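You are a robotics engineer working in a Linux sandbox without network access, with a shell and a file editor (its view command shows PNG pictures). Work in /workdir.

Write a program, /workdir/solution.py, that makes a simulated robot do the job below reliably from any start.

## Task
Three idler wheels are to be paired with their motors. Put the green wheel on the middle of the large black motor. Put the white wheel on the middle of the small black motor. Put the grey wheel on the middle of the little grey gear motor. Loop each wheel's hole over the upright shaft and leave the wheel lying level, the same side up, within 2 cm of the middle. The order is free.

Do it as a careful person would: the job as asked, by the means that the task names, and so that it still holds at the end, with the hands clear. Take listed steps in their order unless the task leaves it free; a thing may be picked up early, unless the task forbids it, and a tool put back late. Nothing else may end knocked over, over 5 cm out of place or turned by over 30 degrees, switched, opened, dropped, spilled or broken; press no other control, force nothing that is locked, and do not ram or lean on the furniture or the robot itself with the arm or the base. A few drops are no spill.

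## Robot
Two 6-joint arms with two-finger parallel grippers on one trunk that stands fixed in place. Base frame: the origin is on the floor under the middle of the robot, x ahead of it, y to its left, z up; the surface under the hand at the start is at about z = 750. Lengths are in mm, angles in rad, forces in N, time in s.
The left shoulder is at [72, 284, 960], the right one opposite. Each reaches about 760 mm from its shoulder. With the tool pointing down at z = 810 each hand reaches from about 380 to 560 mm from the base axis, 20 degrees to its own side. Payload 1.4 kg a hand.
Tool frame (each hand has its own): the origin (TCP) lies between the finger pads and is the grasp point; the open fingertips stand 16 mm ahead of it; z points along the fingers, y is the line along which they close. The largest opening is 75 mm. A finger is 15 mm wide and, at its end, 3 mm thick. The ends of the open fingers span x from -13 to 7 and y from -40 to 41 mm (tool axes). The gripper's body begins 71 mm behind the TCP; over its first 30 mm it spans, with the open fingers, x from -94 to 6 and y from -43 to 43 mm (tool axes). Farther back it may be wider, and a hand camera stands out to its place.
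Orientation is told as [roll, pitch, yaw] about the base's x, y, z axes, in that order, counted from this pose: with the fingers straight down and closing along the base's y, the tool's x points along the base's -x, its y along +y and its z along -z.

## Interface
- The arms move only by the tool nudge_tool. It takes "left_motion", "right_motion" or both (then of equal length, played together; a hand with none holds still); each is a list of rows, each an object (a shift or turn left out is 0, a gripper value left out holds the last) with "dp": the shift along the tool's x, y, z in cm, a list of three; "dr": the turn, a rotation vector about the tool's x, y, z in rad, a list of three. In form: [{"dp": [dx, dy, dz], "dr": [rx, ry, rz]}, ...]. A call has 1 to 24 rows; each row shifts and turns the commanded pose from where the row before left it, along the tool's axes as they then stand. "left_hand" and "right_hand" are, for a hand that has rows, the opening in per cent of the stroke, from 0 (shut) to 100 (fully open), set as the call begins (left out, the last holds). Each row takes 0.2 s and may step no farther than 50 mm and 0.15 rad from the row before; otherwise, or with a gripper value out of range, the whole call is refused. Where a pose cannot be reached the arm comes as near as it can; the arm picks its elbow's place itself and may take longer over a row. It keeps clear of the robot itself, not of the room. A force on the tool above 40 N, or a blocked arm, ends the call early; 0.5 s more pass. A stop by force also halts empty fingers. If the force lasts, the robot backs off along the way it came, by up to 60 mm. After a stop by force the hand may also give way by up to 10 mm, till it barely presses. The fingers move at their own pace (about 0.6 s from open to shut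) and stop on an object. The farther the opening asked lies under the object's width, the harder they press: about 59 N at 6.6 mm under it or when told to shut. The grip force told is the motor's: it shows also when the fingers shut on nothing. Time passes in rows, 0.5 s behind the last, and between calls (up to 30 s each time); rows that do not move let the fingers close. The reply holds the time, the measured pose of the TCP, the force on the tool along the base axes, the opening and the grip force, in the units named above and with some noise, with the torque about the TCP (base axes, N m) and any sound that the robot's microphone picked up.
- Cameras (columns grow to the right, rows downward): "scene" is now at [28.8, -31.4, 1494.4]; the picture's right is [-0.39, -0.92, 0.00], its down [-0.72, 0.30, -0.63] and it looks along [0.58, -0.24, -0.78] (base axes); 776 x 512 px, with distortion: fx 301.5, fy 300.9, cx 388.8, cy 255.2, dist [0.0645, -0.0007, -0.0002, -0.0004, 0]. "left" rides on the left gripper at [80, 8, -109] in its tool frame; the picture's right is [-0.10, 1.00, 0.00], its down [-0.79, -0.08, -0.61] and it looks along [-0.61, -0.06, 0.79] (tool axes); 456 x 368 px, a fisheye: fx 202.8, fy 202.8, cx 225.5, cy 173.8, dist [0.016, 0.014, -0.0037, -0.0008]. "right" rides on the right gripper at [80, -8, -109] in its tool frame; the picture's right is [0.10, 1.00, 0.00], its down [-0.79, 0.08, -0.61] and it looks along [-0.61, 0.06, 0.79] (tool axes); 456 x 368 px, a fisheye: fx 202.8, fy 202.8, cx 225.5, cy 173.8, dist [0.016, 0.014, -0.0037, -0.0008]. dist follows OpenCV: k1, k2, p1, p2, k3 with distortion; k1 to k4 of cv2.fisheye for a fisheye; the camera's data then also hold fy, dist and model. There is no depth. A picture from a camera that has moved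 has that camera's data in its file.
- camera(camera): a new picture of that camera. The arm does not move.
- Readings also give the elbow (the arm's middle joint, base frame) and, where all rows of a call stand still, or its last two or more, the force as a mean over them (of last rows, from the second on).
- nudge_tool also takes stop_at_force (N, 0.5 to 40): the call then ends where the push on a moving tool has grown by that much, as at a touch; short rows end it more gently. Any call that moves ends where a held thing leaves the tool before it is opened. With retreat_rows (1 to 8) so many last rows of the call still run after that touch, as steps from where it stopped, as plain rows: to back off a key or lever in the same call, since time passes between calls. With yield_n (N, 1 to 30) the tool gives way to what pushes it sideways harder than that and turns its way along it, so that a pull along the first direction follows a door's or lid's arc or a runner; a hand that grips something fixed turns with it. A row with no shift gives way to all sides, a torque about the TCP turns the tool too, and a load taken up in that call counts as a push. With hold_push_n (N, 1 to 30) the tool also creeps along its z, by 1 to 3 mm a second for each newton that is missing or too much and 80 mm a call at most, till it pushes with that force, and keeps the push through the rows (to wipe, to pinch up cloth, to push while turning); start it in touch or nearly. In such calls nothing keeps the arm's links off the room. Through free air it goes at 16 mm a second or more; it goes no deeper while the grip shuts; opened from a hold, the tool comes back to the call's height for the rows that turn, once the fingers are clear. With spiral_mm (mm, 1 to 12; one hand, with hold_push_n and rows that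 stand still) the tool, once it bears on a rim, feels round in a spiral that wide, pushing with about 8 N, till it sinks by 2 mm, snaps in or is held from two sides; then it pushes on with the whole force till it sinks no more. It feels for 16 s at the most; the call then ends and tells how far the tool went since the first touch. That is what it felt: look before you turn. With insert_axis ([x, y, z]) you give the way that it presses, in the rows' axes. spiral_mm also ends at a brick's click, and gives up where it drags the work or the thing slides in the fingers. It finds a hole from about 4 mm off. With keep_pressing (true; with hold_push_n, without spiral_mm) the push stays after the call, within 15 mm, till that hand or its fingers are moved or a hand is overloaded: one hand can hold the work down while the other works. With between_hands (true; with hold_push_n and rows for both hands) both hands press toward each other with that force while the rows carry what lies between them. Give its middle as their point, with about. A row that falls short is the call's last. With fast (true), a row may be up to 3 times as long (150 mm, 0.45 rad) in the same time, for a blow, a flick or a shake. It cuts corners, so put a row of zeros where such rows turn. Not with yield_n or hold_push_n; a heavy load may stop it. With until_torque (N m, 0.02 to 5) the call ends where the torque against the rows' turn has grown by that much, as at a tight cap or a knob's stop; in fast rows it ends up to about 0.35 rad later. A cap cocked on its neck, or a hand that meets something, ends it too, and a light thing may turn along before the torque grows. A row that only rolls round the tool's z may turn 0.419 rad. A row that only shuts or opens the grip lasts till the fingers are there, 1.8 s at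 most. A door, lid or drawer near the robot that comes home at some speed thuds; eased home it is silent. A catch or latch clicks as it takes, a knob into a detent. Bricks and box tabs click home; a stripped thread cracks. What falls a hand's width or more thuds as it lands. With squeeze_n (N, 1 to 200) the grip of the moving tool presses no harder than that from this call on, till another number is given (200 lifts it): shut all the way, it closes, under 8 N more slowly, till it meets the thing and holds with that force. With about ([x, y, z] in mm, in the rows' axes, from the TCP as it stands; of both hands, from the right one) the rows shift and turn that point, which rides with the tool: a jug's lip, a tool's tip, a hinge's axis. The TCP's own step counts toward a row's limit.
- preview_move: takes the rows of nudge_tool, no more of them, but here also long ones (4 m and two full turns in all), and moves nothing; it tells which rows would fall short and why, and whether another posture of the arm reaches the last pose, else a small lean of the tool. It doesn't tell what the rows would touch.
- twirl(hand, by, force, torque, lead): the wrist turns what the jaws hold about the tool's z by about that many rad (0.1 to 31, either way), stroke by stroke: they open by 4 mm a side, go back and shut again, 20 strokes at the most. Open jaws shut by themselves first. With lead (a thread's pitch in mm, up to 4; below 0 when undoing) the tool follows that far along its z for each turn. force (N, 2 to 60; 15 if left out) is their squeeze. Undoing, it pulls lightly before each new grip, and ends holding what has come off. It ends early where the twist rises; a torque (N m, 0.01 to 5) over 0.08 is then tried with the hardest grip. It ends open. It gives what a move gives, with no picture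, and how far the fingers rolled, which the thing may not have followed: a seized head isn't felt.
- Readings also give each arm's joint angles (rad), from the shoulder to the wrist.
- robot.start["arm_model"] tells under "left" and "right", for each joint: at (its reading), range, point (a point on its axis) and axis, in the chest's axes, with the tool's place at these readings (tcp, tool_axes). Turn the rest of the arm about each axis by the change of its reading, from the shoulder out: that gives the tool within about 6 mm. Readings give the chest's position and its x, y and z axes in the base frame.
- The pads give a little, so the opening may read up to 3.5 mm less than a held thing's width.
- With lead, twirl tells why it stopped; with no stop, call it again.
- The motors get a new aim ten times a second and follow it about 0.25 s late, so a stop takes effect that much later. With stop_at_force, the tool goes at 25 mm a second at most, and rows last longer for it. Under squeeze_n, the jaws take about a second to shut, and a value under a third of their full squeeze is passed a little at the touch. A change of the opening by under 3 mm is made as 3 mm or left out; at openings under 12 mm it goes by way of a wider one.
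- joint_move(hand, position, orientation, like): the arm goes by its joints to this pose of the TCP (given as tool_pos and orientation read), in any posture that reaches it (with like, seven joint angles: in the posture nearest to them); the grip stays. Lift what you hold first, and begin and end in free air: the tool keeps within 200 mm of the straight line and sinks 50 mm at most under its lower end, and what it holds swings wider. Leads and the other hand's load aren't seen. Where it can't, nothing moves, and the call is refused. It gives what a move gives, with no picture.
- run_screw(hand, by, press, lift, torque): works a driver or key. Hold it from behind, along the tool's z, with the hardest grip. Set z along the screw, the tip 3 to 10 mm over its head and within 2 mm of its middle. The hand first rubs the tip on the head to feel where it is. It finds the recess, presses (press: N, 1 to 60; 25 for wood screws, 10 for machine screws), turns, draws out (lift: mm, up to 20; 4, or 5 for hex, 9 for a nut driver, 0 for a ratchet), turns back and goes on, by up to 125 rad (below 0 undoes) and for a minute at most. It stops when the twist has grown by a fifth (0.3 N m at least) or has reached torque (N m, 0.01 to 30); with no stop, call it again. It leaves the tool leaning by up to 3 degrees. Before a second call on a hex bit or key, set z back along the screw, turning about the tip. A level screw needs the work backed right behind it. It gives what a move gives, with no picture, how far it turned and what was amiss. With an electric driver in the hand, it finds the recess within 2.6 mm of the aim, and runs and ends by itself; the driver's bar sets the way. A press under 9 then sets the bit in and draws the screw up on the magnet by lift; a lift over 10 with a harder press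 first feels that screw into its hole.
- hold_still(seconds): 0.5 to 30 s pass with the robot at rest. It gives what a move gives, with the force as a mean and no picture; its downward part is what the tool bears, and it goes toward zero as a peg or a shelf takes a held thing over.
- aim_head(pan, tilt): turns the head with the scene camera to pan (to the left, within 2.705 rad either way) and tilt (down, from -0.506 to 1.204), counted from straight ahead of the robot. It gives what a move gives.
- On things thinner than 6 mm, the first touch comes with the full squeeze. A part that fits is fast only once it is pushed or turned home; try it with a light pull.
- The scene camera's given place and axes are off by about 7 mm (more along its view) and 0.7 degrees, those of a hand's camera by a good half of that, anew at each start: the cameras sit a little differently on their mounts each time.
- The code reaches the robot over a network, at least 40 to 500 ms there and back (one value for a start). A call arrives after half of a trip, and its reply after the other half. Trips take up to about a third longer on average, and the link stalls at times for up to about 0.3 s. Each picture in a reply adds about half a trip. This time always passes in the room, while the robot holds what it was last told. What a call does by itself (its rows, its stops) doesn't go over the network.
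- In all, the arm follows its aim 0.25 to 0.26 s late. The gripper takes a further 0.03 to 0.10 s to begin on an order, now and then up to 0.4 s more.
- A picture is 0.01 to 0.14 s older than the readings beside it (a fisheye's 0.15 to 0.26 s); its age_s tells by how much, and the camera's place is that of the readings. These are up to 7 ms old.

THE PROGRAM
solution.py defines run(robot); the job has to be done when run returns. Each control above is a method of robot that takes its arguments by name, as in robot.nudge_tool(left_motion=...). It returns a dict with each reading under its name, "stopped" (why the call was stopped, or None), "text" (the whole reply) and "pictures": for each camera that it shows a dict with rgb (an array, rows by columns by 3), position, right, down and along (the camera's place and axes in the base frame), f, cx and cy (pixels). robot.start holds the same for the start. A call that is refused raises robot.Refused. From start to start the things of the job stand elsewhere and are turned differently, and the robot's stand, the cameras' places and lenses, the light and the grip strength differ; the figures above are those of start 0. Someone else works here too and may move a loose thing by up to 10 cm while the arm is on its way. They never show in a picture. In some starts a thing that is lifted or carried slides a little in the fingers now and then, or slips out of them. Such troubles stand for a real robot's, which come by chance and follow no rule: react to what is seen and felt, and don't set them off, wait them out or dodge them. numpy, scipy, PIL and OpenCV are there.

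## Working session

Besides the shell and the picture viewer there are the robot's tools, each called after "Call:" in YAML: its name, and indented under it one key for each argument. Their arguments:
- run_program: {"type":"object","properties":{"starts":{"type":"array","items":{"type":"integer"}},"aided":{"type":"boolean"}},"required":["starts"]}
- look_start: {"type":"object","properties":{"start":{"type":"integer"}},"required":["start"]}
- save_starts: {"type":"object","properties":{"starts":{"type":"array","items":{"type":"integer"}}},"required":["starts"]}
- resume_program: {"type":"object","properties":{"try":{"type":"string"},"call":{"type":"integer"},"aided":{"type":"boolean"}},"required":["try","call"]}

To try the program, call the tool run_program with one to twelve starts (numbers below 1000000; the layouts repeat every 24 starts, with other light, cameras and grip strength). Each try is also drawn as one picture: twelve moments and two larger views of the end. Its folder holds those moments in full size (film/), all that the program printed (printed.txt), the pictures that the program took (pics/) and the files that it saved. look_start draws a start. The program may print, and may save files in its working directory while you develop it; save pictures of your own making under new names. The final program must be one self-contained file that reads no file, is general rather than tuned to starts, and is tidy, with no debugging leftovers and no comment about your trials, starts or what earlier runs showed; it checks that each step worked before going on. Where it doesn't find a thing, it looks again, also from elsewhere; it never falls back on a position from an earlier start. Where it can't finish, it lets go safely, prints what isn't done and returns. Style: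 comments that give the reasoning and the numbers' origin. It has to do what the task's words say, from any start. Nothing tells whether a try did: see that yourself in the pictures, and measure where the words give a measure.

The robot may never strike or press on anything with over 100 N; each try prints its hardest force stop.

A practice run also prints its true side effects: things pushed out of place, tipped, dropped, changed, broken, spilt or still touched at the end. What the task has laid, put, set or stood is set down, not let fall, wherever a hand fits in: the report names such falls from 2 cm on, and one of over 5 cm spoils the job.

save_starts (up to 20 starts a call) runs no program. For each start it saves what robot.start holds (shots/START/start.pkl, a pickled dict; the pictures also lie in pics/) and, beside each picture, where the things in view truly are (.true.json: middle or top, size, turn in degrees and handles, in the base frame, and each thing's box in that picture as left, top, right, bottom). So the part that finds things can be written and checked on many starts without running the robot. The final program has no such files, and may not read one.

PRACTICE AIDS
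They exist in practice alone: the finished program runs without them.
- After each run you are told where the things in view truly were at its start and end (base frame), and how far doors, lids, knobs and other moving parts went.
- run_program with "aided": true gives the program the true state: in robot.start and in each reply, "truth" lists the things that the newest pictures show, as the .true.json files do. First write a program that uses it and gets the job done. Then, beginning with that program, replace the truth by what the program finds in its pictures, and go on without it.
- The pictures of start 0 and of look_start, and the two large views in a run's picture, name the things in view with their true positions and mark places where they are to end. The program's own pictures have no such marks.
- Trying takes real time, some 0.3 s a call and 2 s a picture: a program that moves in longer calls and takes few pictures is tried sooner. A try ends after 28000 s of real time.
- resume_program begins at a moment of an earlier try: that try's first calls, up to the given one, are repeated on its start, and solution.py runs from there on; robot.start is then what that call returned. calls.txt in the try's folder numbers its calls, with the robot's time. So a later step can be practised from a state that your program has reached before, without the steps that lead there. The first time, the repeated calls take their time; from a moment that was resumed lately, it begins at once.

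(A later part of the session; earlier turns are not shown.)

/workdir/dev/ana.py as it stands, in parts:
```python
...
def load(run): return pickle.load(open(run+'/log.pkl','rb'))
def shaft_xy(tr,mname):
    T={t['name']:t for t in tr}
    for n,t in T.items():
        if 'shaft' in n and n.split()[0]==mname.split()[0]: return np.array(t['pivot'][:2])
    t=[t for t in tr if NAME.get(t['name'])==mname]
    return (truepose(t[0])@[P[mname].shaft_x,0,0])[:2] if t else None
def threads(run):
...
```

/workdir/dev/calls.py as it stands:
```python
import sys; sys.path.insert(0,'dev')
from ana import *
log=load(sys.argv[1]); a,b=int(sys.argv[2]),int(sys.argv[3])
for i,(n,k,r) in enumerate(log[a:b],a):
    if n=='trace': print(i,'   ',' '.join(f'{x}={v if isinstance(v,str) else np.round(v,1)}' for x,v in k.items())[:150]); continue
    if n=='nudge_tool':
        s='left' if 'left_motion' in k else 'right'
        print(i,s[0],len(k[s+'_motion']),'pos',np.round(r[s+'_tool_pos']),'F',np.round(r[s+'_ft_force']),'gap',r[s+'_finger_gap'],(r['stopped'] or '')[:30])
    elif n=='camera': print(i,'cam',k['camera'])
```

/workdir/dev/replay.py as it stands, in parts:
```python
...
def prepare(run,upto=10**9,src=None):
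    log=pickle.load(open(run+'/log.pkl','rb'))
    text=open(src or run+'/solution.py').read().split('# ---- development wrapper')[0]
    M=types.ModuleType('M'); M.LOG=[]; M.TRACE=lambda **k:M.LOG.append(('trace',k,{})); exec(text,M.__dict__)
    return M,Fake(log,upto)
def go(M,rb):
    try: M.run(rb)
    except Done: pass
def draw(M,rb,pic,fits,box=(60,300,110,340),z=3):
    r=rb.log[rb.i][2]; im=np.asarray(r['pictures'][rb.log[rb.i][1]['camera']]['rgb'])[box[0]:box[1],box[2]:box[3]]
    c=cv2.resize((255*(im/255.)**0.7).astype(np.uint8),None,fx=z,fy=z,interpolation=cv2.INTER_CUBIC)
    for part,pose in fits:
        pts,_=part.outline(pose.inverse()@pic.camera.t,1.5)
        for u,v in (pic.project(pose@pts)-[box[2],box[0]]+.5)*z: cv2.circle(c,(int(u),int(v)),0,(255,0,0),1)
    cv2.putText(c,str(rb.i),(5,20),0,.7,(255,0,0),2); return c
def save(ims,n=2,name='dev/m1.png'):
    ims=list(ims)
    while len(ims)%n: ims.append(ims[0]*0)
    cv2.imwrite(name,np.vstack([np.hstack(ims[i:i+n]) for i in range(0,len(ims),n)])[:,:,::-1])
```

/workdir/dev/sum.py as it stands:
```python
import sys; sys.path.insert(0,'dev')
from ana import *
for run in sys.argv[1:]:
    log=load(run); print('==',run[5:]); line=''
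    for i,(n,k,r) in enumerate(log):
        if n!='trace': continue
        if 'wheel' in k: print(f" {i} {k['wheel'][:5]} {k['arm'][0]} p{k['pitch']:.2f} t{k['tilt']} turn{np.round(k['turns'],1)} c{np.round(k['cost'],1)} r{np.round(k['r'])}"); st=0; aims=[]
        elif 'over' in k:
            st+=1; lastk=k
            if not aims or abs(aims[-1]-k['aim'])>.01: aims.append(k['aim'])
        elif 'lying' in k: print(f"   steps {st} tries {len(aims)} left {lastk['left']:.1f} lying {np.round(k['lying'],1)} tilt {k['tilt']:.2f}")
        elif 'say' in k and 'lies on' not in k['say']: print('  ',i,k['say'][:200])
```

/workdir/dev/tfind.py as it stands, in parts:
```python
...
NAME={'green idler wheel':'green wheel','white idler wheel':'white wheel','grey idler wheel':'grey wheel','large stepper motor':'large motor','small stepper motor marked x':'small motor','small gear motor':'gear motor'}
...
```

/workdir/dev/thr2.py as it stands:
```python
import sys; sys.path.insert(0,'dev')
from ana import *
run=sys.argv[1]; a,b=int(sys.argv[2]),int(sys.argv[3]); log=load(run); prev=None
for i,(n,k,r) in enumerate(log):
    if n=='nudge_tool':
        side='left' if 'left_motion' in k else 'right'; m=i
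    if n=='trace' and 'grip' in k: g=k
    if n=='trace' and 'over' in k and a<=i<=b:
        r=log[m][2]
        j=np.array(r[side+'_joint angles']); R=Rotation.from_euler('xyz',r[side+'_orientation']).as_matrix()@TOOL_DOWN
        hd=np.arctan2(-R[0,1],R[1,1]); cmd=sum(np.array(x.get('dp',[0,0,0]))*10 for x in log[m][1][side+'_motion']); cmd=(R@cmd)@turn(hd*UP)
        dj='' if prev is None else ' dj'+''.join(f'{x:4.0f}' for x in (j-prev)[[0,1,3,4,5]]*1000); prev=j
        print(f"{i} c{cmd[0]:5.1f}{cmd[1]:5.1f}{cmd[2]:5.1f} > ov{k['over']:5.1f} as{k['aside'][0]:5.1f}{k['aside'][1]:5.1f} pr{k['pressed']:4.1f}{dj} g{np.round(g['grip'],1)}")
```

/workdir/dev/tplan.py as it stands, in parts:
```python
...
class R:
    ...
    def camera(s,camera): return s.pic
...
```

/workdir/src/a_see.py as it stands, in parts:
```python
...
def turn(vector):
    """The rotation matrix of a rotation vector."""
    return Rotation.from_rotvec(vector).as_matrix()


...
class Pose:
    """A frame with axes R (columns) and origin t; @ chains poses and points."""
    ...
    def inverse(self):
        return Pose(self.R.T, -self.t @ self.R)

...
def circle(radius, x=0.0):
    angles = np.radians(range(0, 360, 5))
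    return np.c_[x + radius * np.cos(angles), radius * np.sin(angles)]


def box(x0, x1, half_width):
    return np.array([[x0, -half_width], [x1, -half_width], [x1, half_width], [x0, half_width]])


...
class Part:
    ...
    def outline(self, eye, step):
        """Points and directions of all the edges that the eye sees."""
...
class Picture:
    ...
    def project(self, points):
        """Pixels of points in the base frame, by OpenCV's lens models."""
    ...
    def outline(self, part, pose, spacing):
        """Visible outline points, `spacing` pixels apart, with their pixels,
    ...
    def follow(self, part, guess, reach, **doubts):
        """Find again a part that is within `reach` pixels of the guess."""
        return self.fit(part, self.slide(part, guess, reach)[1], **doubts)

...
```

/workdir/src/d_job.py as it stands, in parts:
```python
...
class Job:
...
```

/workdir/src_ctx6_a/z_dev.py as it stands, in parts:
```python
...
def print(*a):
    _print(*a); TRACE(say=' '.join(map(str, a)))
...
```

```bash
cd /workdir && python3 dev/sum.py runs/022*; python3 - <<'E'
import sys; sys.path.insert(0,'dev')
from ana import *
import glob
for run in sorted(glob.glob('runs/022*')+glob.glob('runs/017*')):
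    log=load(run); last={}
    print(run)
    for i,(n,k,r) in enumerate(log):
        if n=='trace' and 'say' in k and 'drop' in k['say']:
            pos=[x for x in log[:i] if x[0]=='nudge_tool'][-1]; s='left' if 'left_motion' in pos[1] else 'right'
            w=[x for x in log[:i] if x[0]=='trace' and 'wheel' in x[1]][-1][1]['wheel']
            nxt=[t for x in log[i:] for t in x[2].get('truth',[]) if NAME.get(t['name'])==w][0]
            print('  ',i,w,'tool',pos[2][s+'_tool_pos'],'->',{k:nxt[k] for k in nxt if k not in('name','box')})
E
```

```text
== 022_start155
 12 green r p0.64 t0.0 turn[0. 0.] c[0. 0.] r[613. 380.]
   38 Setback: injected drop.
 50 white l p0.80 t0.16 turn[0. 0.] c[0.5 3.3] r[328. 689.]
   76 Setback: injected drop.
 116 grey  l p0.80 t0.0 turn[0. 0.] c[4.8 0.3] r[528. 554.]
   steps 12 tries 1 left 1.2 lying [-0.1  0.6  1.5] tilt 0.02
 248 green r p0.00 t0.08 turn[ 0.5 -0.5] c[6.  3.1] r[444. 380.]
   438 Setback: the green wheel did not go over the shaft.
 490 green r p0.40 t0.0 turn[0.  0.5] c[0.1 0.8] r[457. 379.]
   steps 8 tries 1 left -0.4 lying [-2.  -0.3  0.7] tilt 0.00
   571 Not done: the white wheel is not on the small motor.
== 022_start156
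 10 green r p0.56 t0.0 turn[-0.2  0. ] c[0.3 0. ] r[462. 332.]
   steps 8 tries 1 left -0.2 lying [2.6 2.5 0.8] tilt 0.01
 91 grey  r p0.72 t0.0 turn[0.3 0. ] c[0.1 0.5] r[566. 596.]
   117 Setback: injected drop.
 129 grey  r p0.80 t0.0 turn[0.5 0.5] c[1.  1.3] r[423. 596.]
   157 Setback: injected drop.
 169 grey  l p0.72 t0.0 turn[-0.2  0. ] c[0.1 1.3] r[566. 613.]
   steps 10 tries 1 left 1.0 lying [-0.8  1.8  1.8] tilt 0.01
 258 white r p0.80 t0.26 turn[0.2 0. ] c[ 0.6 13.3] r[471. 694.]
   steps 9 tries 1 left 6.0 lying [2.2 1.6 1.7] tilt 0.01
== 022_start157
 11 green l p0.56 t0.0 turn[ 0.  -0.5] c[0.  0.5] r[437. 492.]
   38 Setback: injected drop.
 48 white l p0.56 t0.0 turn[-1.  0.] c[2.1 0. ] r[216. 540.]
   75 Setback: injected drop.
 87 white l p0.48 t0.0 turn[-0.8 -0.5] c[1.9 0.6] r[412. 540.]
   steps 9 tries 1 left 0.5 lying [-0.6  1.1  0.4] tilt 0.01
 171 grey  l p0.80 t0.0 turn[0.  0.2] c[0.5 2.7] r[390. 604.]
   steps 16 tries 1 left 1.6 lying [-0.9  0.   1.6] tilt 0.01
 288 green r p0.48 t0.0 turn[0.5 0.5] c[4.6 0.6] r[403. 257.]
   steps 9 tries 1 left 0.1 lying [ 3.7  3.1 -0. ] tilt 0.01
== 022_start158
 10 grey  l p0.56 t0.0 turn[-0.2  0. ] c[0.1 0. ] r[575. 503.]
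   36 Setback: injected drop.
 47 white r p0.64 t0.0 turn[0.2 0. ] c[0.1 0. ] r[422. 604.]
   75 Setback: injected drop.
 87 white l p0.56 t0.0 turn[-0.2 -0.2] c[0.1 0.1] r[573. 576.]
   steps 8 tries 1 left 0.4 lying [-0.  -1.8 -0. ] tilt 0.01
 168 grey  r p0.64 t0.0 turn[0.2 0. ] c[0.1 0.3] r[605. 546.]
   steps 7 tries 1 left 0.8 lying [1.2 0.9 1.6] tilt 0.01
 245 green r p0.80 t0.0 turn[-0.8  0. ] c[2.2 0.3] r[551. 306.]
   steps 8 tries 1 left 0.5 lying [ 1.7 -1.5  0.9] tilt 0.01
runs/017_start107
   34 green wheel tool [459.3, -106.9, 886.8] -> {'centre': [461.0, -106.0, 756.0], 'size': [56.0, 55.0, 12.0], 'yaw': -102.0, 'tilt': 0, 'foot_top_z': [750.0, 762.0]}
   72 white wheel tool [369.6, 225.7, 883.0] -> {'centre': [373.0, 225.0, 756.0], 'size': [56.0, 55.0, 12.0], 'yaw': 21.0, 'tilt': 0, 'foot_top_z': [750.0, 762.0]}
runs/017_start108
   127 grey wheel tool [364.2, -19.2, 887.2] -> {'centre': [367.0, -13.0, 756.0], 'size': [56.0, 55.0, 12.0], 'yaw': 141.0, 'tilt': 0, 'foot_top_z': [750.0, 762.0]}
   167 grey wheel tool [464.1, -121.9, 889.2] -> {'centre': [464.0, -117.0, 756.0], 'size': [56.0, 55.0, 12.0], 'yaw': 125.0, 'tilt': 0, 'foot_top_z': [750.0, 762.0]}
runs/017_start114
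   38 green wheel tool [451.8, -84.5, 889.2] -> {'centre': [456.0, -84.0, 756.0], 'size': [56.0, 55.0, 12.0], 'yaw': -125.0, 'tilt': 0, 'foot_top_z': [750.0, 762.0]}
   77 green wheel tool [356.3, 11.4, 885.2] -> {'centre': [360.0, 18.0, 758.0], 'size': [56.0, 55.0, 12.0], 'yaw': -130.0, 'tilt': 5, 'foot_top_z': [750.0, 767.0]}
runs/022_start155
   38 green wheel tool [455.0, -107.8, 889.7] -> {'centre': [456.0, -108.0, 756.0], 'size': [56.0, 55.0, 12.0], 'yaw': -103.0, 'tilt': 0, 'foot_top_z': [750.0, 762.0]}
   76 white wheel tool [373.6, 226.1, 883.7] -> {'centre': [383.0, 224.0, 778.0], 'size': [56.0, 55.0, 12.0], 'yaw': 75.0, 'tilt': 90, 'foot_top_z': [739.0, 817.0]}
runs/022_start156
   117 grey wheel tool [364.5, -21.7, 889.0] -> {'centre': [368.0, -15.0, 756.0], 'size': [56.0, 55.0, 12.0], 'yaw': 141.0, 'tilt': 0, 'foot_top_z': [750.0, 762.0]}
   157 grey wheel tool [464.8, -113.8, 886.8] -> {'centre': [469.0, -109.0, 756.0], 'size': [56.0, 55.0, 12.0], 'yaw': 128.0, 'tilt': 0, 'foot_top_z': [750.0, 762.0]}
runs/022_start157
   38 green wheel tool [268.1, 56.6, 886.7] -> {'centre': [264.0, 47.0, 756.0], 'size': [56.0, 55.0, 12.0], 'yaw': -62.0, 'tilt': 0, 'foot_top_z': [750.0, 762.0]}
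   75 white wheel tool [460.4, 210.6, 886.7] -> {'centre': [462.0, 220.0, 764.0], 'size': [56.0, 55.0, 12.0], 'yaw': 105.0, 'tilt': 18, 'foot_top_z': [749.0, 780.0]}
runs/022_start158
   36 grey wheel tool [447.3, 175.0, 890.1] -> {'centre': [453.0, 167.0, 756.0], 'size': [56.0, 55.0, 12.0], 'yaw': -113.0, 'tilt': 0, 'foot_top_z': [750.0, 762.0]}
   75 white wheel tool [440.2, -56.4, 885.7] -> {'centre': [465.0, -101.0, 758.0], 'size': [56.0, 55.0, 12.0], 'yaw': 154.0, 'tilt': 5, 'foot_top_z': [749.0, 768.0]}
```

View /workdir/runs/022_start155/film.png

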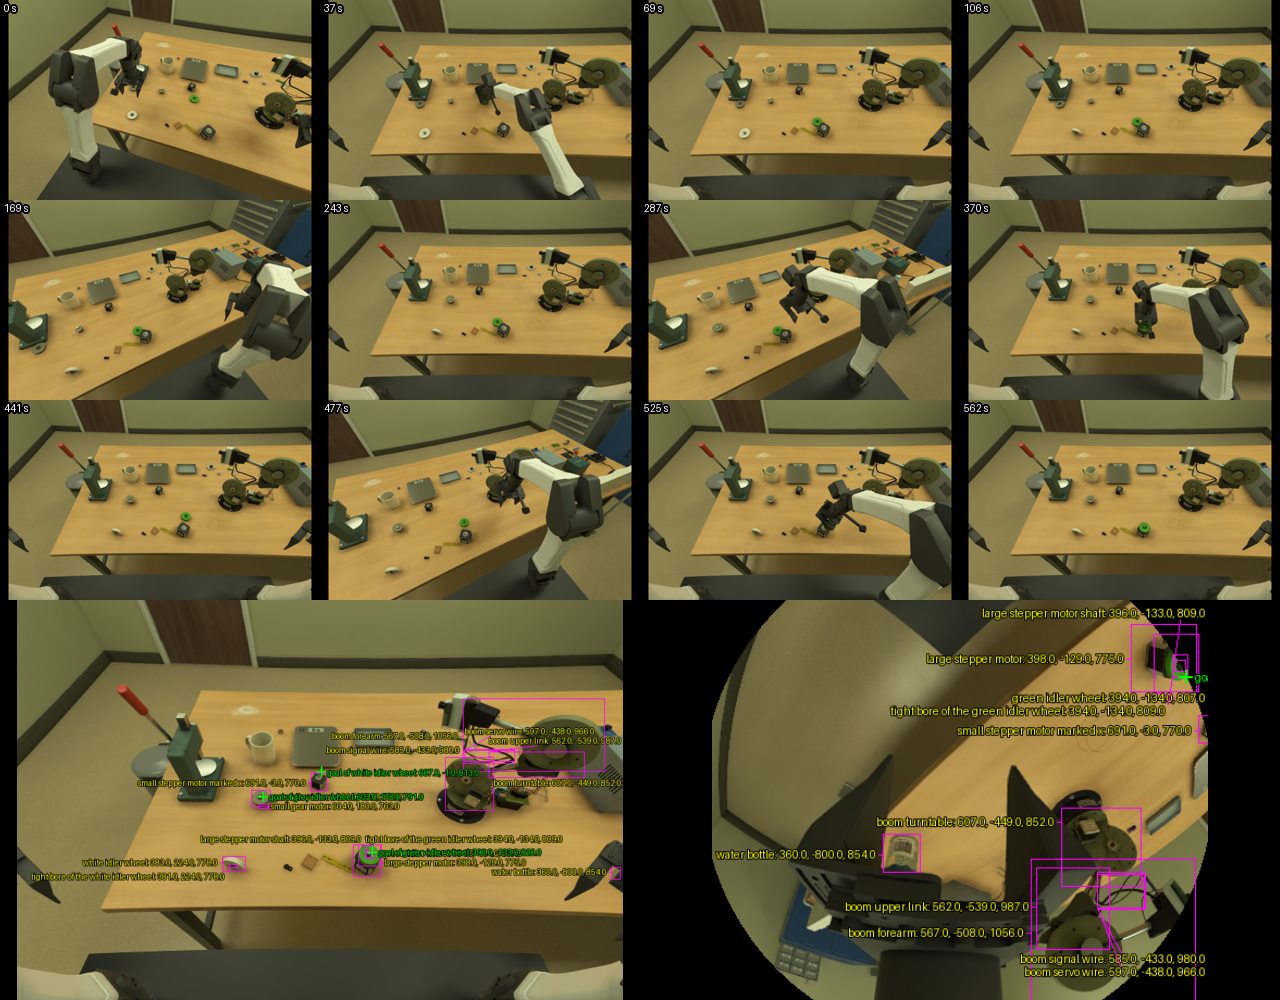

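```bash
cd /workdir && grep -l "not in the fingers\|slip" runs/*/printed.txt; ls -d runs/*start* | wc -l; python3 dev/thr2.py runs/022_start155 248 440 | cut -c1-170 | head -70
```

```text
71
284 c -2.9  0.2-15.4 > ov 27.1 as -0.3  1.4 pr 0.0 g[-0.3  0.7 22. ]
288 c -0.4  0.3 -7.1 > ov 22.7 as -1.6  1.2 pr 0.0 dj   1   3  19 -26   0 g[-0.3  0.6 21.5]
292 c -1.3  0.2 -7.1 > ov 15.0 as  0.1  0.5 pr 0.0 dj   4  11  21 -30   0 g[-0.4  0.5 21.4]
296 c -0.1 -0.3 -7.0 > ov  7.9 as -0.5 -0.9 pr 0.0 dj   0  14   7 -22   0 g[-0.4  0.7 21.9]
300 c -0.2 -1.5-11.4 > ov  1.0 as  1.3 -0.4 pr 4.5 dj  -2   7  24 -32   0 g[-0.3  0.5 21.7]
304 c  0.3 -0.2 -4.5 > ov  1.4 as  1.4 -0.4 pr 9.4 dj   0   0   2  -2   0 g[-0.2  0.5 21.6]
312 c  1.4 -2.1-21.0 > ov 29.1 as  1.0 -0.6 pr 0.0 dj   9 -44 -66 110  16 g[-0.3  0.2 21.6]
316 c  0.0 -1.3 -7.0 > ov 24.1 as -0.3 -1.3 pr 0.0 dj  -4   9   7 -19   0 g[ 0.1  0.3 21.7]
320 c -0.9 -1.9 -7.0 > ov 18.2 as -0.5  1.1 pr 0.0 dj  -1   3  24 -26   0 g[ 0.   0.6 21.4]
324 c -1.0 -0.1 -7.1 > ov 12.1 as -0.4  1.5 pr 0.0 dj  -2   9  14 -23   0 g[-0.3  0.4 21.7]
328 c -1.0  0.1 -7.1 > ov  5.1 as  1.4  1.8 pr 0.0 dj   2   9  19 -28   2 g[-0.3  0.3 21.7]
332 c  0.4  0.3 -8.6 > ov  0.4 as  0.9  1.2 pr 3.9 dj  -2  10   7 -17   0 g[ 0.   0.6 21.6]
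336 c  0.3 -0.2 -3.9 > ov  0.5 as  0.7  1.0 pr 7.9 dj   0   0   0  -2   0 g[-0.2  0.5 21.7]
344 c  3.1  1.9-18.6 > ov 30.0 as  0.5  0.0 pr 0.0 dj   2 -33 -85 129  -9 g[-0.3  0.6 21.8]
348 c  0.6 -0.5 -7.0 > ov 26.0 as -2.5 -2.1 pr 0.0 dj   0  11   0 -19   0 g[-0.3  0.4 21.6]
352 c -1.5 -1.9 -7.0 > ov 20.2 as -2.6 -0.8 pr 0.0 dj   0   3  26 -30   0 g[-0.4  0.4 21. ]
356 c -1.6 -1.0 -7.1 > ov 13.7 as -2.2 -1.2 pr 0.0 dj   0   7  17 -27   0 g[-0.1  0.4 21.5]
360 c -1.3 -1.3 -7.1 > ov  7.8 as  0.4 -0.3 pr 0.0 dj   1   4  23 -25   0 g[-0.2  0.6 21. ]
364 c  0.9 -0.8-11.3 > ov  0.5 as  0.1 -0.6 pr 4.0 dj  -3  10  16 -28   0 g[-0.3  0.4 21.8]
368 c  0.3 -0.2 -4.0 > ov  0.6 as -0.3 -0.5 pr 8.1 dj   0   0   0  -2   0 g[-0.6  0.3 22. ]
376 c  2.7  0.1-19.6 > ov 31.0 as -0.7  0.1 pr 0.0 dj  -2 -44 -74 121  -4 g[-0.4  0.2 21. ]
380 c -0.6 -0.6 -7.1 > ov 25.9 as -2.7 -1.1 pr 0.0 dj   0   4  13 -26   0 g[-0.2  0.4 21.5]
384 c -2.1 -1.5 -7.1 > ov 19.1 as -1.1  0.8 pr 0.0 dj   0  10  22 -23   2 g[-0.2  0.6 21.3]
388 c -0.9 -0.2 -7.1 > ov 14.0 as  0.7  1.3 pr 0.0 dj   2   2  19 -23   0 g[-0.1  0.3 21.6]
392 c  0.3  0.2 -7.0 > ov  6.5 as  1.3  0.9 pr 0.0 dj  -2  12  14 -26   0 g[-0.4  0.2 21.2]
396 c  1.0 -0.1-10.0 > ov  0.2 as  0.1  0.1 pr 3.7 dj  -2  14   9 -24   0 g[-0.4  0.3 21.9]
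400 c  0.3 -0.2 -3.7 > ov  0.6 as  0.1  0.1 pr 7.8 dj   0   0   0   0   0 g[-0.4  0.3 21.9]
408 c  3.1 -0.5-21.9 > ov 27.5 as  0.7 -1.0 pr 0.0 dj  11 -21 -94 138   9 g[-0.1  0.5 21.2]
412 c  1.0 -1.0 -6.9 > ov 22.4 as -2.2 -2.4 pr 0.0 dj  -4  13   0 -18   0 g[-0.3  0.7 21.4]
416 c -1.5 -2.1 -0.5 > ov 20.4 as -3.2 -0.9 pr 0.0 dj  -1   0  10 -12   0 g[-0.5  0.7 21.5]
420 c -1.7 -1.0 -7.1 > ov 15.2 as -1.2 -0.3 pr 0.0 dj   1   0  27 -26   0 g[-0.2  0.5 21.3]
424 c -0.3 -0.5 -7.0 > ov 10.5 as -1.2 -0.4 pr 0.0 dj   0   5  14 -23   0 g[-0.3  0.4 21.5]
428 c -0.4 -0.6 -5.6 > ov  4.5 as -1.2 -0.8 pr 0.0 dj  -1   9  12 -21   0 g[-0.5  0.6 21.5]
432 c -0.2 -0.9 -8.0 > ov -0.1 as  0.5  0.7 pr 3.4 dj  -2   3  17 -19  -2 g[-0.6  0.6 21.8]
436 c  0.3 -0.1 -3.5 > ov  0.5 as  0.8  0.7 pr 7.5 dj   0   0   0  -2   0 g[-0.4  0.5 21.5]
```

```bash
cd /workdir && python3 - <<'E'
import sys; sys.path.insert(0,'dev')
from ana import *
for i,w,side,k,true,pic in threads('runs/022_start155'):
    if 280<i<345 or i>490: print(i,w,'est',np.round(np.r_[k['aside'][:2],k['left']],1),'true',np.round(true,1))
E
cat dev/rp1.py | head -40; grep -h "Setback" runs/01[5-9]*/printed.txt runs/02*/printed.txt | sort | uniq -c; cat runs/018_start115/printed.txt
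```

```text
284 green wheel est [-0.3  1.4 43.6] true [ 4.3 -0.5 45.1]
288 green wheel est [-1.6  1.2 39.3] true [ 4.3 -0.5 40.1]
292 green wheel est [ 0.1  0.5 31.5] true [ 5.3 -1.5 31.1]
296 green wheel est [-0.5 -0.9 24.5] true [ 5.1 -2.9 24.1]
300 green wheel est [ 1.3 -0.4 17.5] true [ 7.  -1.9 16.1]
304 green wheel est [ 1.4 -0.4 18. ] true [ 6.  -1.9 16.1]
312 green wheel est [ 1.  -0.6 45.6] true [ 5.3 -2.5 47.1]
316 green wheel est [-0.3 -1.3 40.6] true [ 4.4 -2.5 42.1]
320 green wheel est [-0.5  1.1 34.7] true [ 5.3 -1.5 35.1]
324 green wheel est [-0.4  1.5 28.6] true [ 5.3 -0.5 29.1]
328 green wheel est [ 1.4  1.8 21.6] true [ 7.   0.1 21.1]
332 green wheel est [ 0.9  1.2 16.9] true [ 6.  -0.9 16.1]
336 green wheel est [ 0.7  1.  17. ] true [ 6.  -0.9 16.1]
344 green wheel est [ 0.5  0.  46.5] true [ 5.3 -1.5 48.1]
526 green wheel est [-2.4  0.8 48.6] true [-1.9  1.1 49.1]
530 green wheel est [ 0.2 -0.5 41. ] true [ 0.6 -0.8 41.1]
534 green wheel est [-0.3 -0.4 33.9] true [ 0.   0.  34.1]
538 green wheel est [ 0.7 -0.4 27.2] true [ 0.5 -0.  27.1]
542 green wheel est [ 0.8 -0.8 21.6] true [ 1.1 -0.8 22.1]
546 green wheel est [ 0.6 -0.8 12.8] true [ 1.9 -0.3 14.1]
550 green wheel est [ 0.8 -0.9  8.2] true [ 2.5 -1.9  9.1]
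554 green wheel est [ 0.9 -0.2 -0.4] true [ 1.9 -1.1  1.1]
import sys; sys.path.insert(0,'dev')
from replay import *
run=sys.argv[1]; a,b=int(sys.argv[2]),int(sys.argv[3]); show=list(map(int,sys.argv[4:]))
M,rb=prepare(run,b,os.environ.get("SRC")); ims=[]; fits={}
tr=M.Job.track
def track(s,pic,part,pose,reach,**k):
    seen=pic.follow(part,pose,reach,**k); p=seen.pose
    if rb.i>=a:
        arm=[x for x in s.arms if x.side==rb.log[rb.i][1]['camera']][0]; g=arm.tool.inverse()@p
        print(rb.i,part.name,f'q{seen.quality:.2f}','tool',g.t,'up',g.up,'base',p.t,'yaw',round(np.degrees(np.arctan2(p.R[1,0],p.R[0,0]))),'gap',arm.gap)
        fits.setdefault(rb.i,[]).append((part,p))
        if rb.i in show: fits['im',rb.i]=draw(M,rb,pic,fits[rb.i])
    return tr(s,pic,part,pose,reach,**k)
M.Job.track=track
go(M,rb)
if show: save([fits['im',i] for i in show])
     14 Setback: injected drop.
      9 Setback: injected miss.
      1 Setback: the bench has changed on the way to the green wheel.
      1 Setback: the bench has changed on the way to the grey wheel.
      5 Setback: the bench has changed on the way to the white wheel.
      1 Setback: the fingers did not get round the grey wheel.
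      1 Setback: the green wheel did not go over the shaft.
      3 Setback: the green wheel is not where it just was.
      4 Setback: the grey wheel is not where it just was.
      1 Setback: the left arm was stopped: stopped in row 2 (left hand): the force on the tool passed its limit at 40 N (the readings are from after the stop); the commanded pose is now the measured one.
      3 Setback: the left arm was stopped: stopped in row 3 (left hand): the force on the tool passed its limit at 40 N (the readings are from after the stop); the commanded pose is now the measured one.
      1 Setback: the left arm was stopped: stopped in row 3 (left hand): the force on the tool passed its limit at 41 N (the readings are from after the stop); the commanded pose is now the measured one.
      1 Setback: the left arm was stopped: stopped in row 4 (left hand): the force on the tool passed its limit at 40 N (the readings are from after the stop); the commanded pose is now the measured one.
      1 Setback: the left arm was stopped: stopped in row 4 (left hand): the force on the tool passed its limit at 41 N (the readings are from after the stop); the commanded pose is now the measured one.
      3 Setback: the left arm was stopped: stopped in row 5 (left hand): the force on the tool passed its limit at 42 N (the readings are from after the stop); the commanded pose is now the measured one.
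      1 Setback: the left arm was stopped: stopped in row 5 (left hand): the force on the tool passed its limit at 43 N (the readings are from after the stop); the commanded pose is now the measured one.
      1 Setback: the left arm was stopped: stopped in row 5 (left hand): the force on the tool passed its limit at 45 N (the readings are from after the stop); the commanded pose is now the measured one.
      1 Setback: the left arm was stopped: stopped in row 5 (left hand): the held thing left the tool; the commanded pose is now the measured one.
      5 Setback: the white wheel is not where it just was.
hand found gear motor [array([613., 266., 754.])]
Setback: the left arm was stopped: stopped in row 5 (left hand): the held thing left the tool; the commanded pose is now the measured one.
The white wheel lies on the small motor.
Setback: injected miss.
The green wheel lies on the large motor.
The grey wheel lies on the gear motor.
```

```bash
cd /workdir && grep -l "left the tool" runs/*/printed.txt runs/*/calls.txt; cat dev/replay.py; python3 dev/calls.py runs/022_start155 246 285 | cut -c1-140
```

```text
runs/018_start115/printed.txt
import os; os.environ['OMP_NUM_THREADS']='1'; os.environ['OPENBLAS_NUM_THREADS']='1'
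import pickle,sys,types,numpy as np,cv2
np.set_printoptions(precision=2,suppress=True,linewidth=200)
class Done(BaseException): pass
class Fake:
    class Refused(Exception): pass
    def __init__(s,log,upto): s.log=log; s.i=0; s.start=log[0][2]; s.upto=upto
    def __getattr__(s,n):
        def f(**k):
            while True:
                s.i+=1
                if s.i>=min(len(s.log),s.upto): raise Done
                if s.log[s.i][0]!='trace': break
            if s.log[s.i][0]!=n: print('DIVERGED',s.i,n,s.log[s.i][0]); raise Done
            return s.log[s.i][2]
        return f
def prepare(run,upto=10**9,src=None):
    log=pickle.load(open(run+'/log.pkl','rb'))
    text=open(src or run+'/solution.py').read().split('# ---- development wrapper')[0]
    M=types.ModuleType('M'); M.LOG=[]; M.TRACE=lambda **k:M.LOG.append(('trace',k,{})); exec(text,M.__dict__)
    return M,Fake(log,upto)
def go(M,rb):
    try: M.run(rb)
    except Done: pass
def draw(M,rb,pic,fits,box=(60,300,110,340),z=3):
    r=rb.log[rb.i][2]; im=np.asarray(r['pictures'][rb.log[rb.i][1]['camera']]['rgb'])[box[0]:box[1],box[2]:box[3]]
    c=cv2.resize((255*(im/255.)**0.7).astype(np.uint8),None,fx=z,fy=z,interpolation=cv2.INTER_CUBIC)
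    for part,pose in fits:
        pts,_=part.outline(pose.inverse()@pic.camera.t,1.5)
        for u,v in (pic.project(pose@pts)-[box[2],box[0]]+.5)*z: cv2.circle(c,(int(u),int(v)),0,(255,0,0),1)
    cv2.putText(c,str(rb.i),(5,20),0,.7,(255,0,0),2); return c
def save(ims,n=2,name='dev/m1.png'):
    ims=list(ims)
    while len(ims)%n: ims.append(ims[0]*0)
    cv2.imwrite(name,np.vstack([np.hstack(ims[i:i+n]) for i in range(0,len(ims),n)])[:,:,::-1])
248     wheel=green wheel arm=right pitch=0.0 turns=[ 0.5 -0.5] tilt=0.1 cost=[6.  3.1] r=[444.3 380.1]
249 r 17 pos [ 338. -154.  888.] F [-3. -2. -0.] gap 74.8 
250 r 5 pos [456. -90. 879.] F [-12.  -6.  -2.] gap 74.8 
251 cam right
252 cam scene
253 r 4 pos [ 462. -111.  820.] F [-9. -5.  0.] gap 74.8 
254 cam right
255     pick=[ 3.7 -5.1 50.4]
256 r 4 pos [ 457. -113.  785.] F [4. 1. 1.] gap 74.8 
257 cam right
258     pick=[-3.  -2.6 16.8]
259 r 3 pos [ 457. -111.  776.] F [-1. -0. -1.] gap 74.8 
260 cam right
261     pick=[-2.2 -2.8  7. ]
262 r 3 pos [ 457. -107.  769.] F [3. 2. 0.] gap 74.8 
263 cam right
264     pick=[ 0.3 -1.5  1. ]
265 r 6 pos [ 457. -108.  768.] F [-1. -0. -0.] gap 53.8 
266 cam right
267     grip=[-0.8 -0.3 18.2] up=[   1.9   -1.3 -100. ] gap=53.8
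268 r 5 pos [ 454. -108.  818.] F [ 0.  0. -2.] gap 53.8 
269 r 2 pos [ 455. -108.  826.] F [-0. -0. -2.] gap 53.8 
270 r 3 pos [ 438. -115.  884.] F [7. 3. 0.] gap 53.8 
271 r 4 pos [ 344. -161.  884.] F [ 1.  1. -1.] gap 53.8 
272 r 10 pos [ 341. -147.  888.] F [ 3.  2. -1.] gap 53.8 
273 r 3 pos [ 389. -124.  885.] F [-2. -1. -2.] gap 53.8 
274 cam right
275     grip=[-0.1  0.4 21.4] up=[   0.2   -0.3 -100. ] gap=53.8
276 cam scene
277     spare=[128.9 146.5 168.9]
278 r 2 pos [ 392. -131.  881.] F [4. 1. 1.] gap 53.8 
279 cam right
280     grip=[-0.3  0.6 21.5] up=[   0.1   -0.5 -100. ] gap=53.8
281 r 3 pos [ 388. -131.  865.] F [ 1. -1.  1.] gap 53.8 
282 cam right
283     grip=[-0.3  0.7 22. ] up=[   1.    -0.2 -100. ] gap=53.8
284     aim=1.1 over=27.1 left=43.6 aside=[-0.3  1.4 -0.1] pressed=0.0
```

```bash
cd /workdir && cat > dev/rp1.py <<'E'
import sys; sys.path.insert(0,'dev')
from replay import *
run=sys.argv[1]; a,b=int(sys.argv[2]),int(sys.argv[3]); show=list(map(int,sys.argv[4:]))
M,rb=prepare(run,b,os.environ.get("SRC")); ims=[]; fits={}
tr=M.track
def track(pic,part,pose,reach,**k):
    seen=pic.follow(part,pose,reach,**k); p=seen.pose
    if rb.i>=a:
        g=pic.camera.inverse()@p
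        print(rb.i,part.name,f'q{seen.quality:.2f}','cam',g.t,'up',p.up,'base',p.t,'yaw',round(np.degrees(np.arctan2(p.R[1,0],p.R[0,0]))))
        fits.setdefault(rb.i,[]).append((part,p))
        if rb.i in show: fits['im',rb.i]=draw(M,rb,pic,fits[rb.i],box=(90,270,130,320),z=4)
    return tr(pic,part,pose,reach,**k)
M.track=track
go(M,rb)
if show: save([fits['im',i] for i in show])
E
python3 dev/rp1.py runs/022_start155 260 305 279 302 | tail -22
```

```text
Setback: injected drop.
Setback: injected drop.
The grey wheel lies on the gear motor.
260 green wheel q0.73 cam [ -1.42 -15.35 147.72] up [0.02 0.02 1.  ] base [ 455.57 -107.4   750.94] yaw 4
263 green wheel q0.71 cam [ -2.51 -14.05 141.25] up [0.01 0.03 1.  ] base [ 455.36 -106.71  750.79] yaw 3
266 green wheel q0.63 cam [ -4.13 -13.46 140.81] up [ 0.02 -0.    1.  ] base [ 457.81 -107.66  750.02] yaw -1
274 green wheel q0.72 cam [ -3.96 -15.91 143.36] up [-0.1  -0.01  1.  ] base [ 391.42 -122.96  863.31] yaw -54
279 green wheel q0.68 cam [ -3.89 -15.9  143.33] up [-0.13  0.05  0.99] base [ 395.42 -131.34  859.56] yaw -51
279 large motor q0.65 cam [ -0.85 -91.99 222.35] up [-0.05  0.04  1.  ] base [ 397.49 -135.2   749.91] yaw 54
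282 green wheel q0.71 cam [ -3.94 -15.96 143.9 ] up [-0.14  0.05  0.99] base [ 391.57 -131.71  843.44] yaw -51
282 large motor q0.59 cam [ -2.03 -78.03 213.88] up [-0.07  0.05  1.  ] base [ 397.5  -135.12  750.12] yaw 54
286 green wheel q0.69 cam [ -3.84 -15.95 143.44] up [-0.14  0.05  0.99] base [ 391.34 -130.91  838.16] yaw -47
286 large motor q0.60 cam [ -1.64 -76.41 209.05] up [-0.07  0.04  1.  ] base [ 395.75 -133.67  749.07] yaw 54
290 green wheel q0.70 cam [ -3.93 -15.92 143.4 ] up [-0.14  0.04  0.99] base [ 390.35 -130.6   830.02] yaw -45
290 large motor q0.59 cam [ -2.65 -69.95 204.4 ] up [-0.07  0.04  1.  ] base [ 395.95 -133.77  748.78] yaw 54
294 green wheel q0.73 cam [ -3.92 -15.9  143.57] up [-0.14  0.06  0.99] base [ 391.59 -129.24  822.43] yaw -46
294 large motor q0.57 cam [ -4.13 -65.76 198.86] up [-0.07  0.05  1.  ] base [ 396.18 -133.51  748.25] yaw 54
298 green wheel q0.71 cam [ -4.01 -15.91 143.72] up [-0.14  0.04  0.99] base [ 390.4  -130.96  814.51] yaw -45
298 large motor q0.59 cam [ -3.76 -59.62 195.15] up [-0.07  0.04  1.  ] base [ 396.53 -134.24  747.36] yaw 54
302 green wheel q0.72 cam [ -4.04 -15.93 143.55] up [-0.14  0.04  0.99] base [ 390.31 -130.87  814.35] yaw -46
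302 large motor q0.58 cam [ -3.79 -59.83 195.41] up [-0.07  0.04  1.  ] base [ 396.65 -134.15  746.78] yaw 54
```

View /workdir/dev/m1.png

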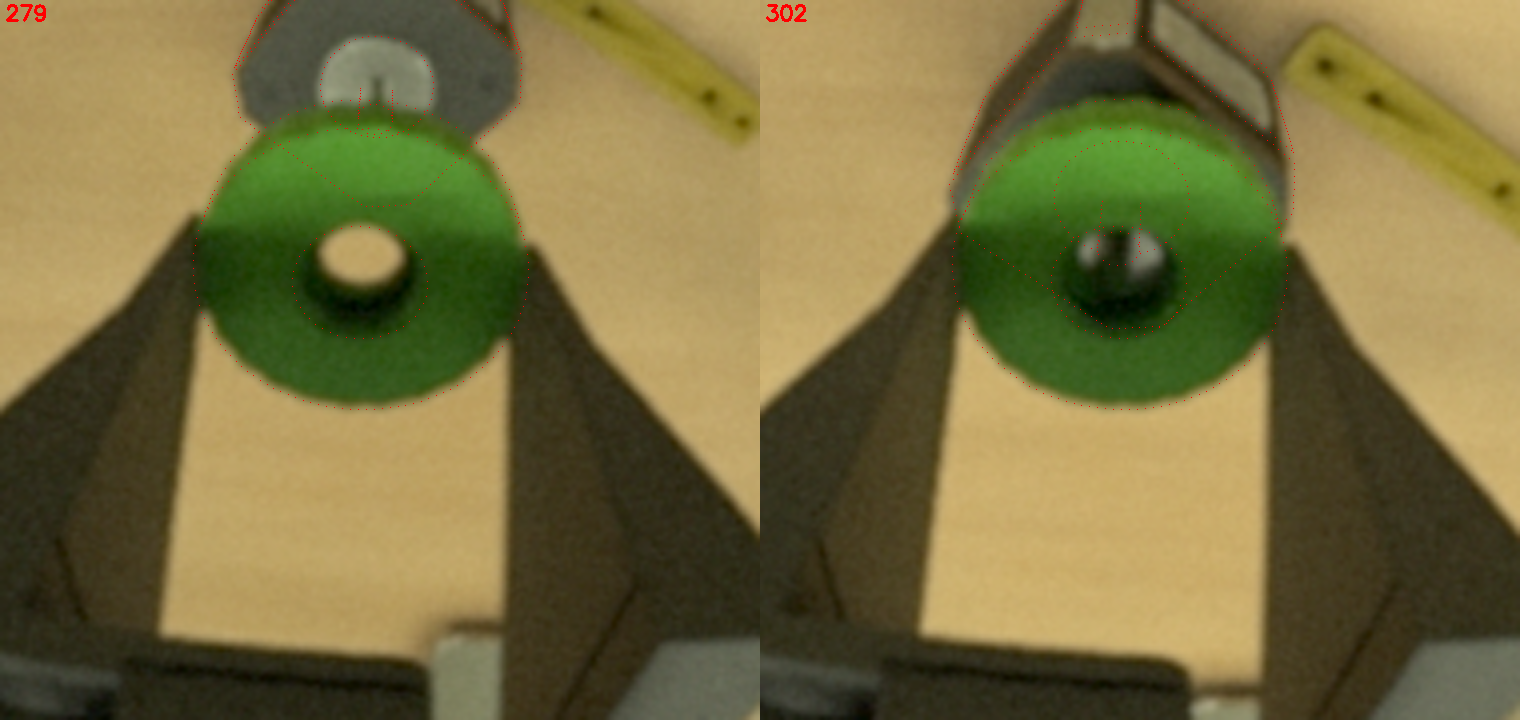

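```bash
cd /workdir && cat > dev/rp2.py <<'E'
import sys; sys.path.insert(0,'dev')
from replay import *
run=sys.argv[1]; at=list(map(int,sys.argv[2:]))
M,rb=prepare(run,max(at)+2,os.environ.get("SRC")); ims=[]
tr=M.track
def drawb(pic,fits):
    r=rb.log[rb.i][2]; box=(40,190,150,300); z=5
    im=np.asarray(r['pictures'][rb.log[rb.i][1]['camera']]['rgb'])[box[0]:box[1],box[2]:box[3]]
    c=cv2.resize((255*(im/255.)**0.6).astype(np.uint8),None,fx=z,fy=z,interpolation=cv2.INTER_CUBIC)
    for (part,pose),col in zip(fits,[(255,0,0),(0,0,255)]):
        pts,_=part.outline(pose.inverse()@pic.camera.t,1.5)
        for u,v in (pic.project(pose@pts)-[box[2],box[0]]+.5)*z: cv2.circle(c,(int(u),int(v)),1,col,-1)
    return c
def track(pic,part,pose,reach,**k):
    if rb.i in at and 'motor' in part.name:
        s0=pic.follow(part,pose,reach,**k); tip=lambda p:p@[part.shaft_x,0,part.height]
        print(rb.i,'as run',round(s0.quality,2),tip(s0.pose),s0.pose.up); res=[]
        ray=(pose.t-pic.camera.t); ray/=np.linalg.norm(ray)
        for d in(-12,-6,0,6,12):
            for tl in(-0.07,0,0.07):
                ax=np.cross(ray,M.UP); ax/=np.linalg.norm(ax)
                g=M.Pose(M.turn(tl*ax)@pose.R,pose.t+d*ray); s=pic.follow(part,g,reach); res.append(s)
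        res.sort(key=lambda s:-s.quality)
        for s in res[:5]: print('   ',round(s.quality,2),tip(s.pose),s.pose.up)
        ims.append(drawb(pic,[(part,s0.pose),(part,res[0].pose)]))
    return tr(pic,part,pose,reach,**k)
M.track=track
go(M,rb); save(ims)
E
python3 dev/rp2.py runs/022_start155 279 294 | tail -12
```

```text
279 as run 0.65 [ 394.   -132.26  816.21] [-0.05  0.04  1.  ]
    0.76 [ 394.55 -132.81  816.24] [-0.01  0.01  1.  ]
    0.75 [ 391.93 -132.96  815.93] [-0.2   0.02  0.98]
    0.75 [ 394.51 -132.76  816.23] [-0.01  0.02  1.  ]
    0.75 [ 394.52 -132.78  816.26] [-0.01  0.01  1.  ]
    0.75 [ 394.54 -132.8   816.27] [-0.01  0.01  1.  ]
294 as run 0.57 [ 391.63 -130.48  814.47] [-0.07  0.05  1.  ]
    0.67 [ 393.73 -131.47  814.09] [-0.03  0.03  1.  ]
    0.67 [ 393.72 -131.45  814.07] [-0.03  0.03  1.  ]
    0.66 [ 393.75 -131.42  814.09] [-0.03  0.03  1.  ]
    0.64 [ 391.29 -129.45  810.56] [-0.14  0.1   0.98]
    0.63 [ 391.29 -129.49  810.73] [-0.14  0.1   0.99]
```

View /workdir/dev/m1.png

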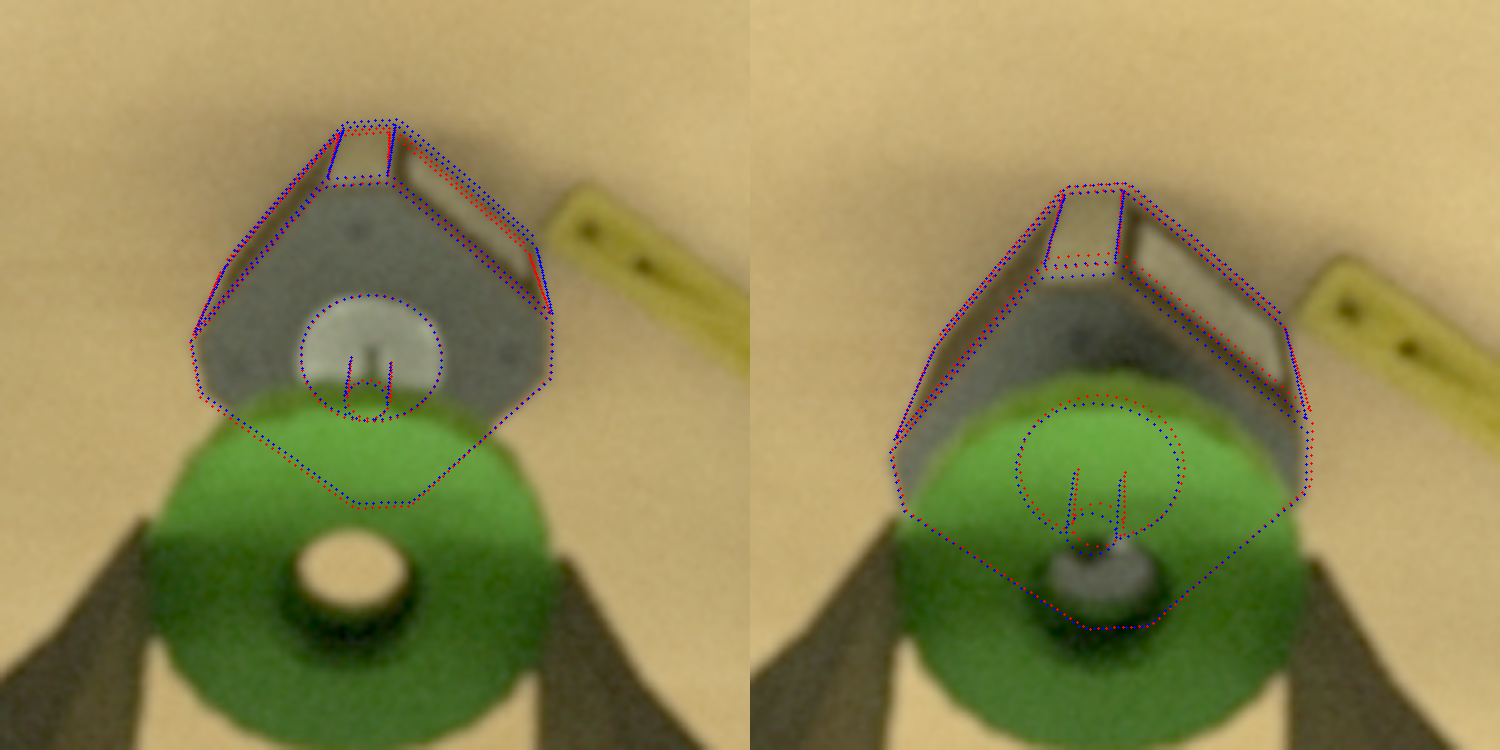

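```bash
cd /workdir && cat dev/tvar.py; ls runs | tr '\n' ' '
```

```text
import sys; sys.path.insert(0,'dev')
from replay import *
import io,contextlib
def slide(M,s,part,pose,reach,pen):
    points,pixels,normals,weights=s.outline(part,pose,2.0)
    if len(points)<10: return pose
    shifts=np.mgrid[-reach:reach+1,-reach:reach+1].reshape(2,-1).T
    u,v=np.moveaxis(np.round(pixels).astype(int)+shifts[:,None],-1,0); rows,columns=s.hidden.shape
    sl=s.slopes[v.clip(0,rows-1),u.clip(0,columns-1)]
    across=(sl*np.c_[normals[:,0]**2,normals.prod(1),normals[:,1]**2]).sum(-1); total=sl[...,0]+sl[...,2]
    sc=(2*across-total)/(total+0.04**2)@weights/weights.sum()-pen*M.length(shifts)
    return pose.shifted(np.linalg.pinv(s.pixel_rates(points.mean(0)))@shifts[sc.argmax()])
def variants(M,pic,part,pose,reach,k,v):
    if v==0: return pic.follow(part,pose,reach,**k)
    hd,pen={1:(1.0,0.02),2:(2.0,0.02),3:(1.0,0.0)}[v]
    h=pic.height_doubt; pic.height_doubt=hd if reach==8 else h
    r=pic.fit(part,slide(M,pic,part,pose,reach,pen*(reach==8)),**k); pic.height_doubt=h; return r
NV=4
def one(run):
    M,rb=prepare(run); tr=M.Job.track; st={'last':None}; out=[]
    def track(s,pic,part,pose,reach,**k):
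        if part in M.MOTOR_OF: return tr(s,pic,part,pose,reach,**k)
        if pose is not st['last']: st['c']=[pose]*NV; out.append([])
        seen=[variants(M,pic,part,p,reach,k,v) for v,p in enumerate(st['c'])]; st['c']=[x.pose for x in seen]
        arm=[x for x in s.arms if x.side==rb.log[rb.i][1]['camera']][0]
        T={t['name']:t for t in rb.log[rb.i][2].get('truth',[])}
        w=[t for n,t in T.items() if n.startswith(s.wheel.name.split()[0]+' idler')]
        if w:
            tl=w[0]['centre'][2]-756-part.seat; W=(arm.tool@s.grip).t
            out[-1].append((part.name,tl,[((W-p@[part.shaft_x,0,part.seat])@p.up-tl) for p in st['c']],[x.quality for x in seen]))
        st['last']=tr(s,pic,part,pose,reach,**k); return st['last']
    M.Job.track=track
    with contextlib.redirect_stdout(io.StringIO()):
        try: go(M,rb)
        except Exception as e: print(e,file=sys.stderr)
    return run,out
if __name__=='__main__':
    from multiprocessing import Pool
    A=[]
    for run,out in Pool(2).imap(one,sys.argv[1:]):
        for seq in out:
            e=np.array([x[2] for x in seq if x[1]<30]); q=np.array([x[3] for x in seq])
            if len(e):
                A.append(e)
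                if np.abs(e).max()>2.8: print(run[5:],seq[0][0],len(e),'max',np.abs(e).max(0),'minq',q.min(0),flush=True)
    A=np.vstack(A); print(len(A),'mean',A.mean(0),'sd',A.std(0))
003_start2 004_start2 005_start2 006_start24 006_start27 007_start14 007_start19 007_start20 007_start7 008_start10 008_start19 009_start10 009_start8 010_start8 011_start20 012_start0 012_start14 012_start3 012_start7 013_start3 014_start25 014_start26 014_start28 014_start29 014_start30 014_start31 014_start32 014_start33 014_start38 014_start51 015_start34 015_start35 015_start36 015_start37 015_start39 015_start40 015_start41 015_start42 015_start43 015_start45 015_start46 015_start47 016_start107 016_start108 016_start114 016_start115 016_start121 016_start96 016_start99 017_start107 017_start108 017_start114 018_start115 018_start96 018_start99 019_start144 019_start145 019_start146 019_start147 019_start148 019_start149 020_start150 020_start151 020_start152 021_start151 021_start153 021_start154 022_start155 022_start156 022_start157 022_start158 
```

```bash
cd /workdir && cat > dev/collect.py <<'E'
import sys; sys.path.insert(0,'dev')
from replay import *
import io,contextlib
import ana
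def one(run):
    M,rb=prepare(run); new=hasattr(M,'track'); tr=M.track if new else M.Job.track
    if 'truth' not in rb.start: return run,[]
    st={'last':None,'w':None}; out=[]
    def track(*a,**k):
        pic,part,pose,reach=a[-4:]
        if part in M.MOTOR_OF:
            st['w']=tr(*a,**k); st['wn']=part.name; return st['w']
        if pose is not st['last']: out.append(dict(run=run[5:],i=rb.i,motor=part.name,wheel=st['wn'],first=(pose.R,pose.t),steps=[]))
        n,kk,r=rb.log[rb.i]; side=kk['camera']; T=r.get('truth',[])
        last=[x[2] for x in rb.log[:rb.i] if 'left_tool_pos' in x[2]][-1]
        ax=np.array(ana.Rotation.from_euler('xyz',last[side+'_orientation']).as_matrix()); hd=np.arctan2(-ax[0,1],ax[1,1])
        tw=[t for t in T if ana.NAME.get(t['name'])==st['wn']]; s=ana.shaft_xy(T,part.name)
        true=np.r_[s-tw[0]['centre'][:2],tw[0]['centre'][2]-756-part.seat] if tw and s is not None else None
        out[-1]['steps'].append(dict(data=r['pictures'][side],cam=(pic.camera.R,pic.camera.t),w=(st['w'].R,st['w'].t),reach=reach,hd=hd,true=true,lean=np.arccos(ax[2,2])))
        st['last']=tr(*a,**k); return st['last']
    if new: M.track=track
    else: M.Job.track=track
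    with contextlib.redirect_stdout(io.StringIO()):
        try: go(M,rb)
        except Exception as e: print(run,e,file=sys.stderr)
    return run,out
if __name__=='__main__':
    from multiprocessing import Pool
    os.makedirs('dev/seqs',exist_ok=True)
    for run,out in Pool(2).imap(one,sys.argv[1:]):
        if out: pickle.dump(out,open('dev/seqs/'+run[5:]+'.pkl','wb'))
        print(run[5:],len(out),end='; ',flush=True)
E
timeout 570 python3 dev/collect.py runs/01[478]* runs/02*; du -sh dev/seqs
```

```text
014_start25 4; 014_start26 3; 014_start28 3; 014_start29 3; 014_start30 3; 014_start31 3; 014_start32 3; 014_start33 3; 014_start38 3; 014_start51 3; 017_start107 3; 017_start108 3; 017_start114 3; 018_start115 4; 018_start96 4; 018_start99 4; 020_start150 4; 020_start151 4; 020_start152 4; 021_start151 4; 021_start153 4; 021_start154 4; 022_start155 3; 022_start156 3; 022_start157 3; 022_start158 3; 544M	dev/seqs
```

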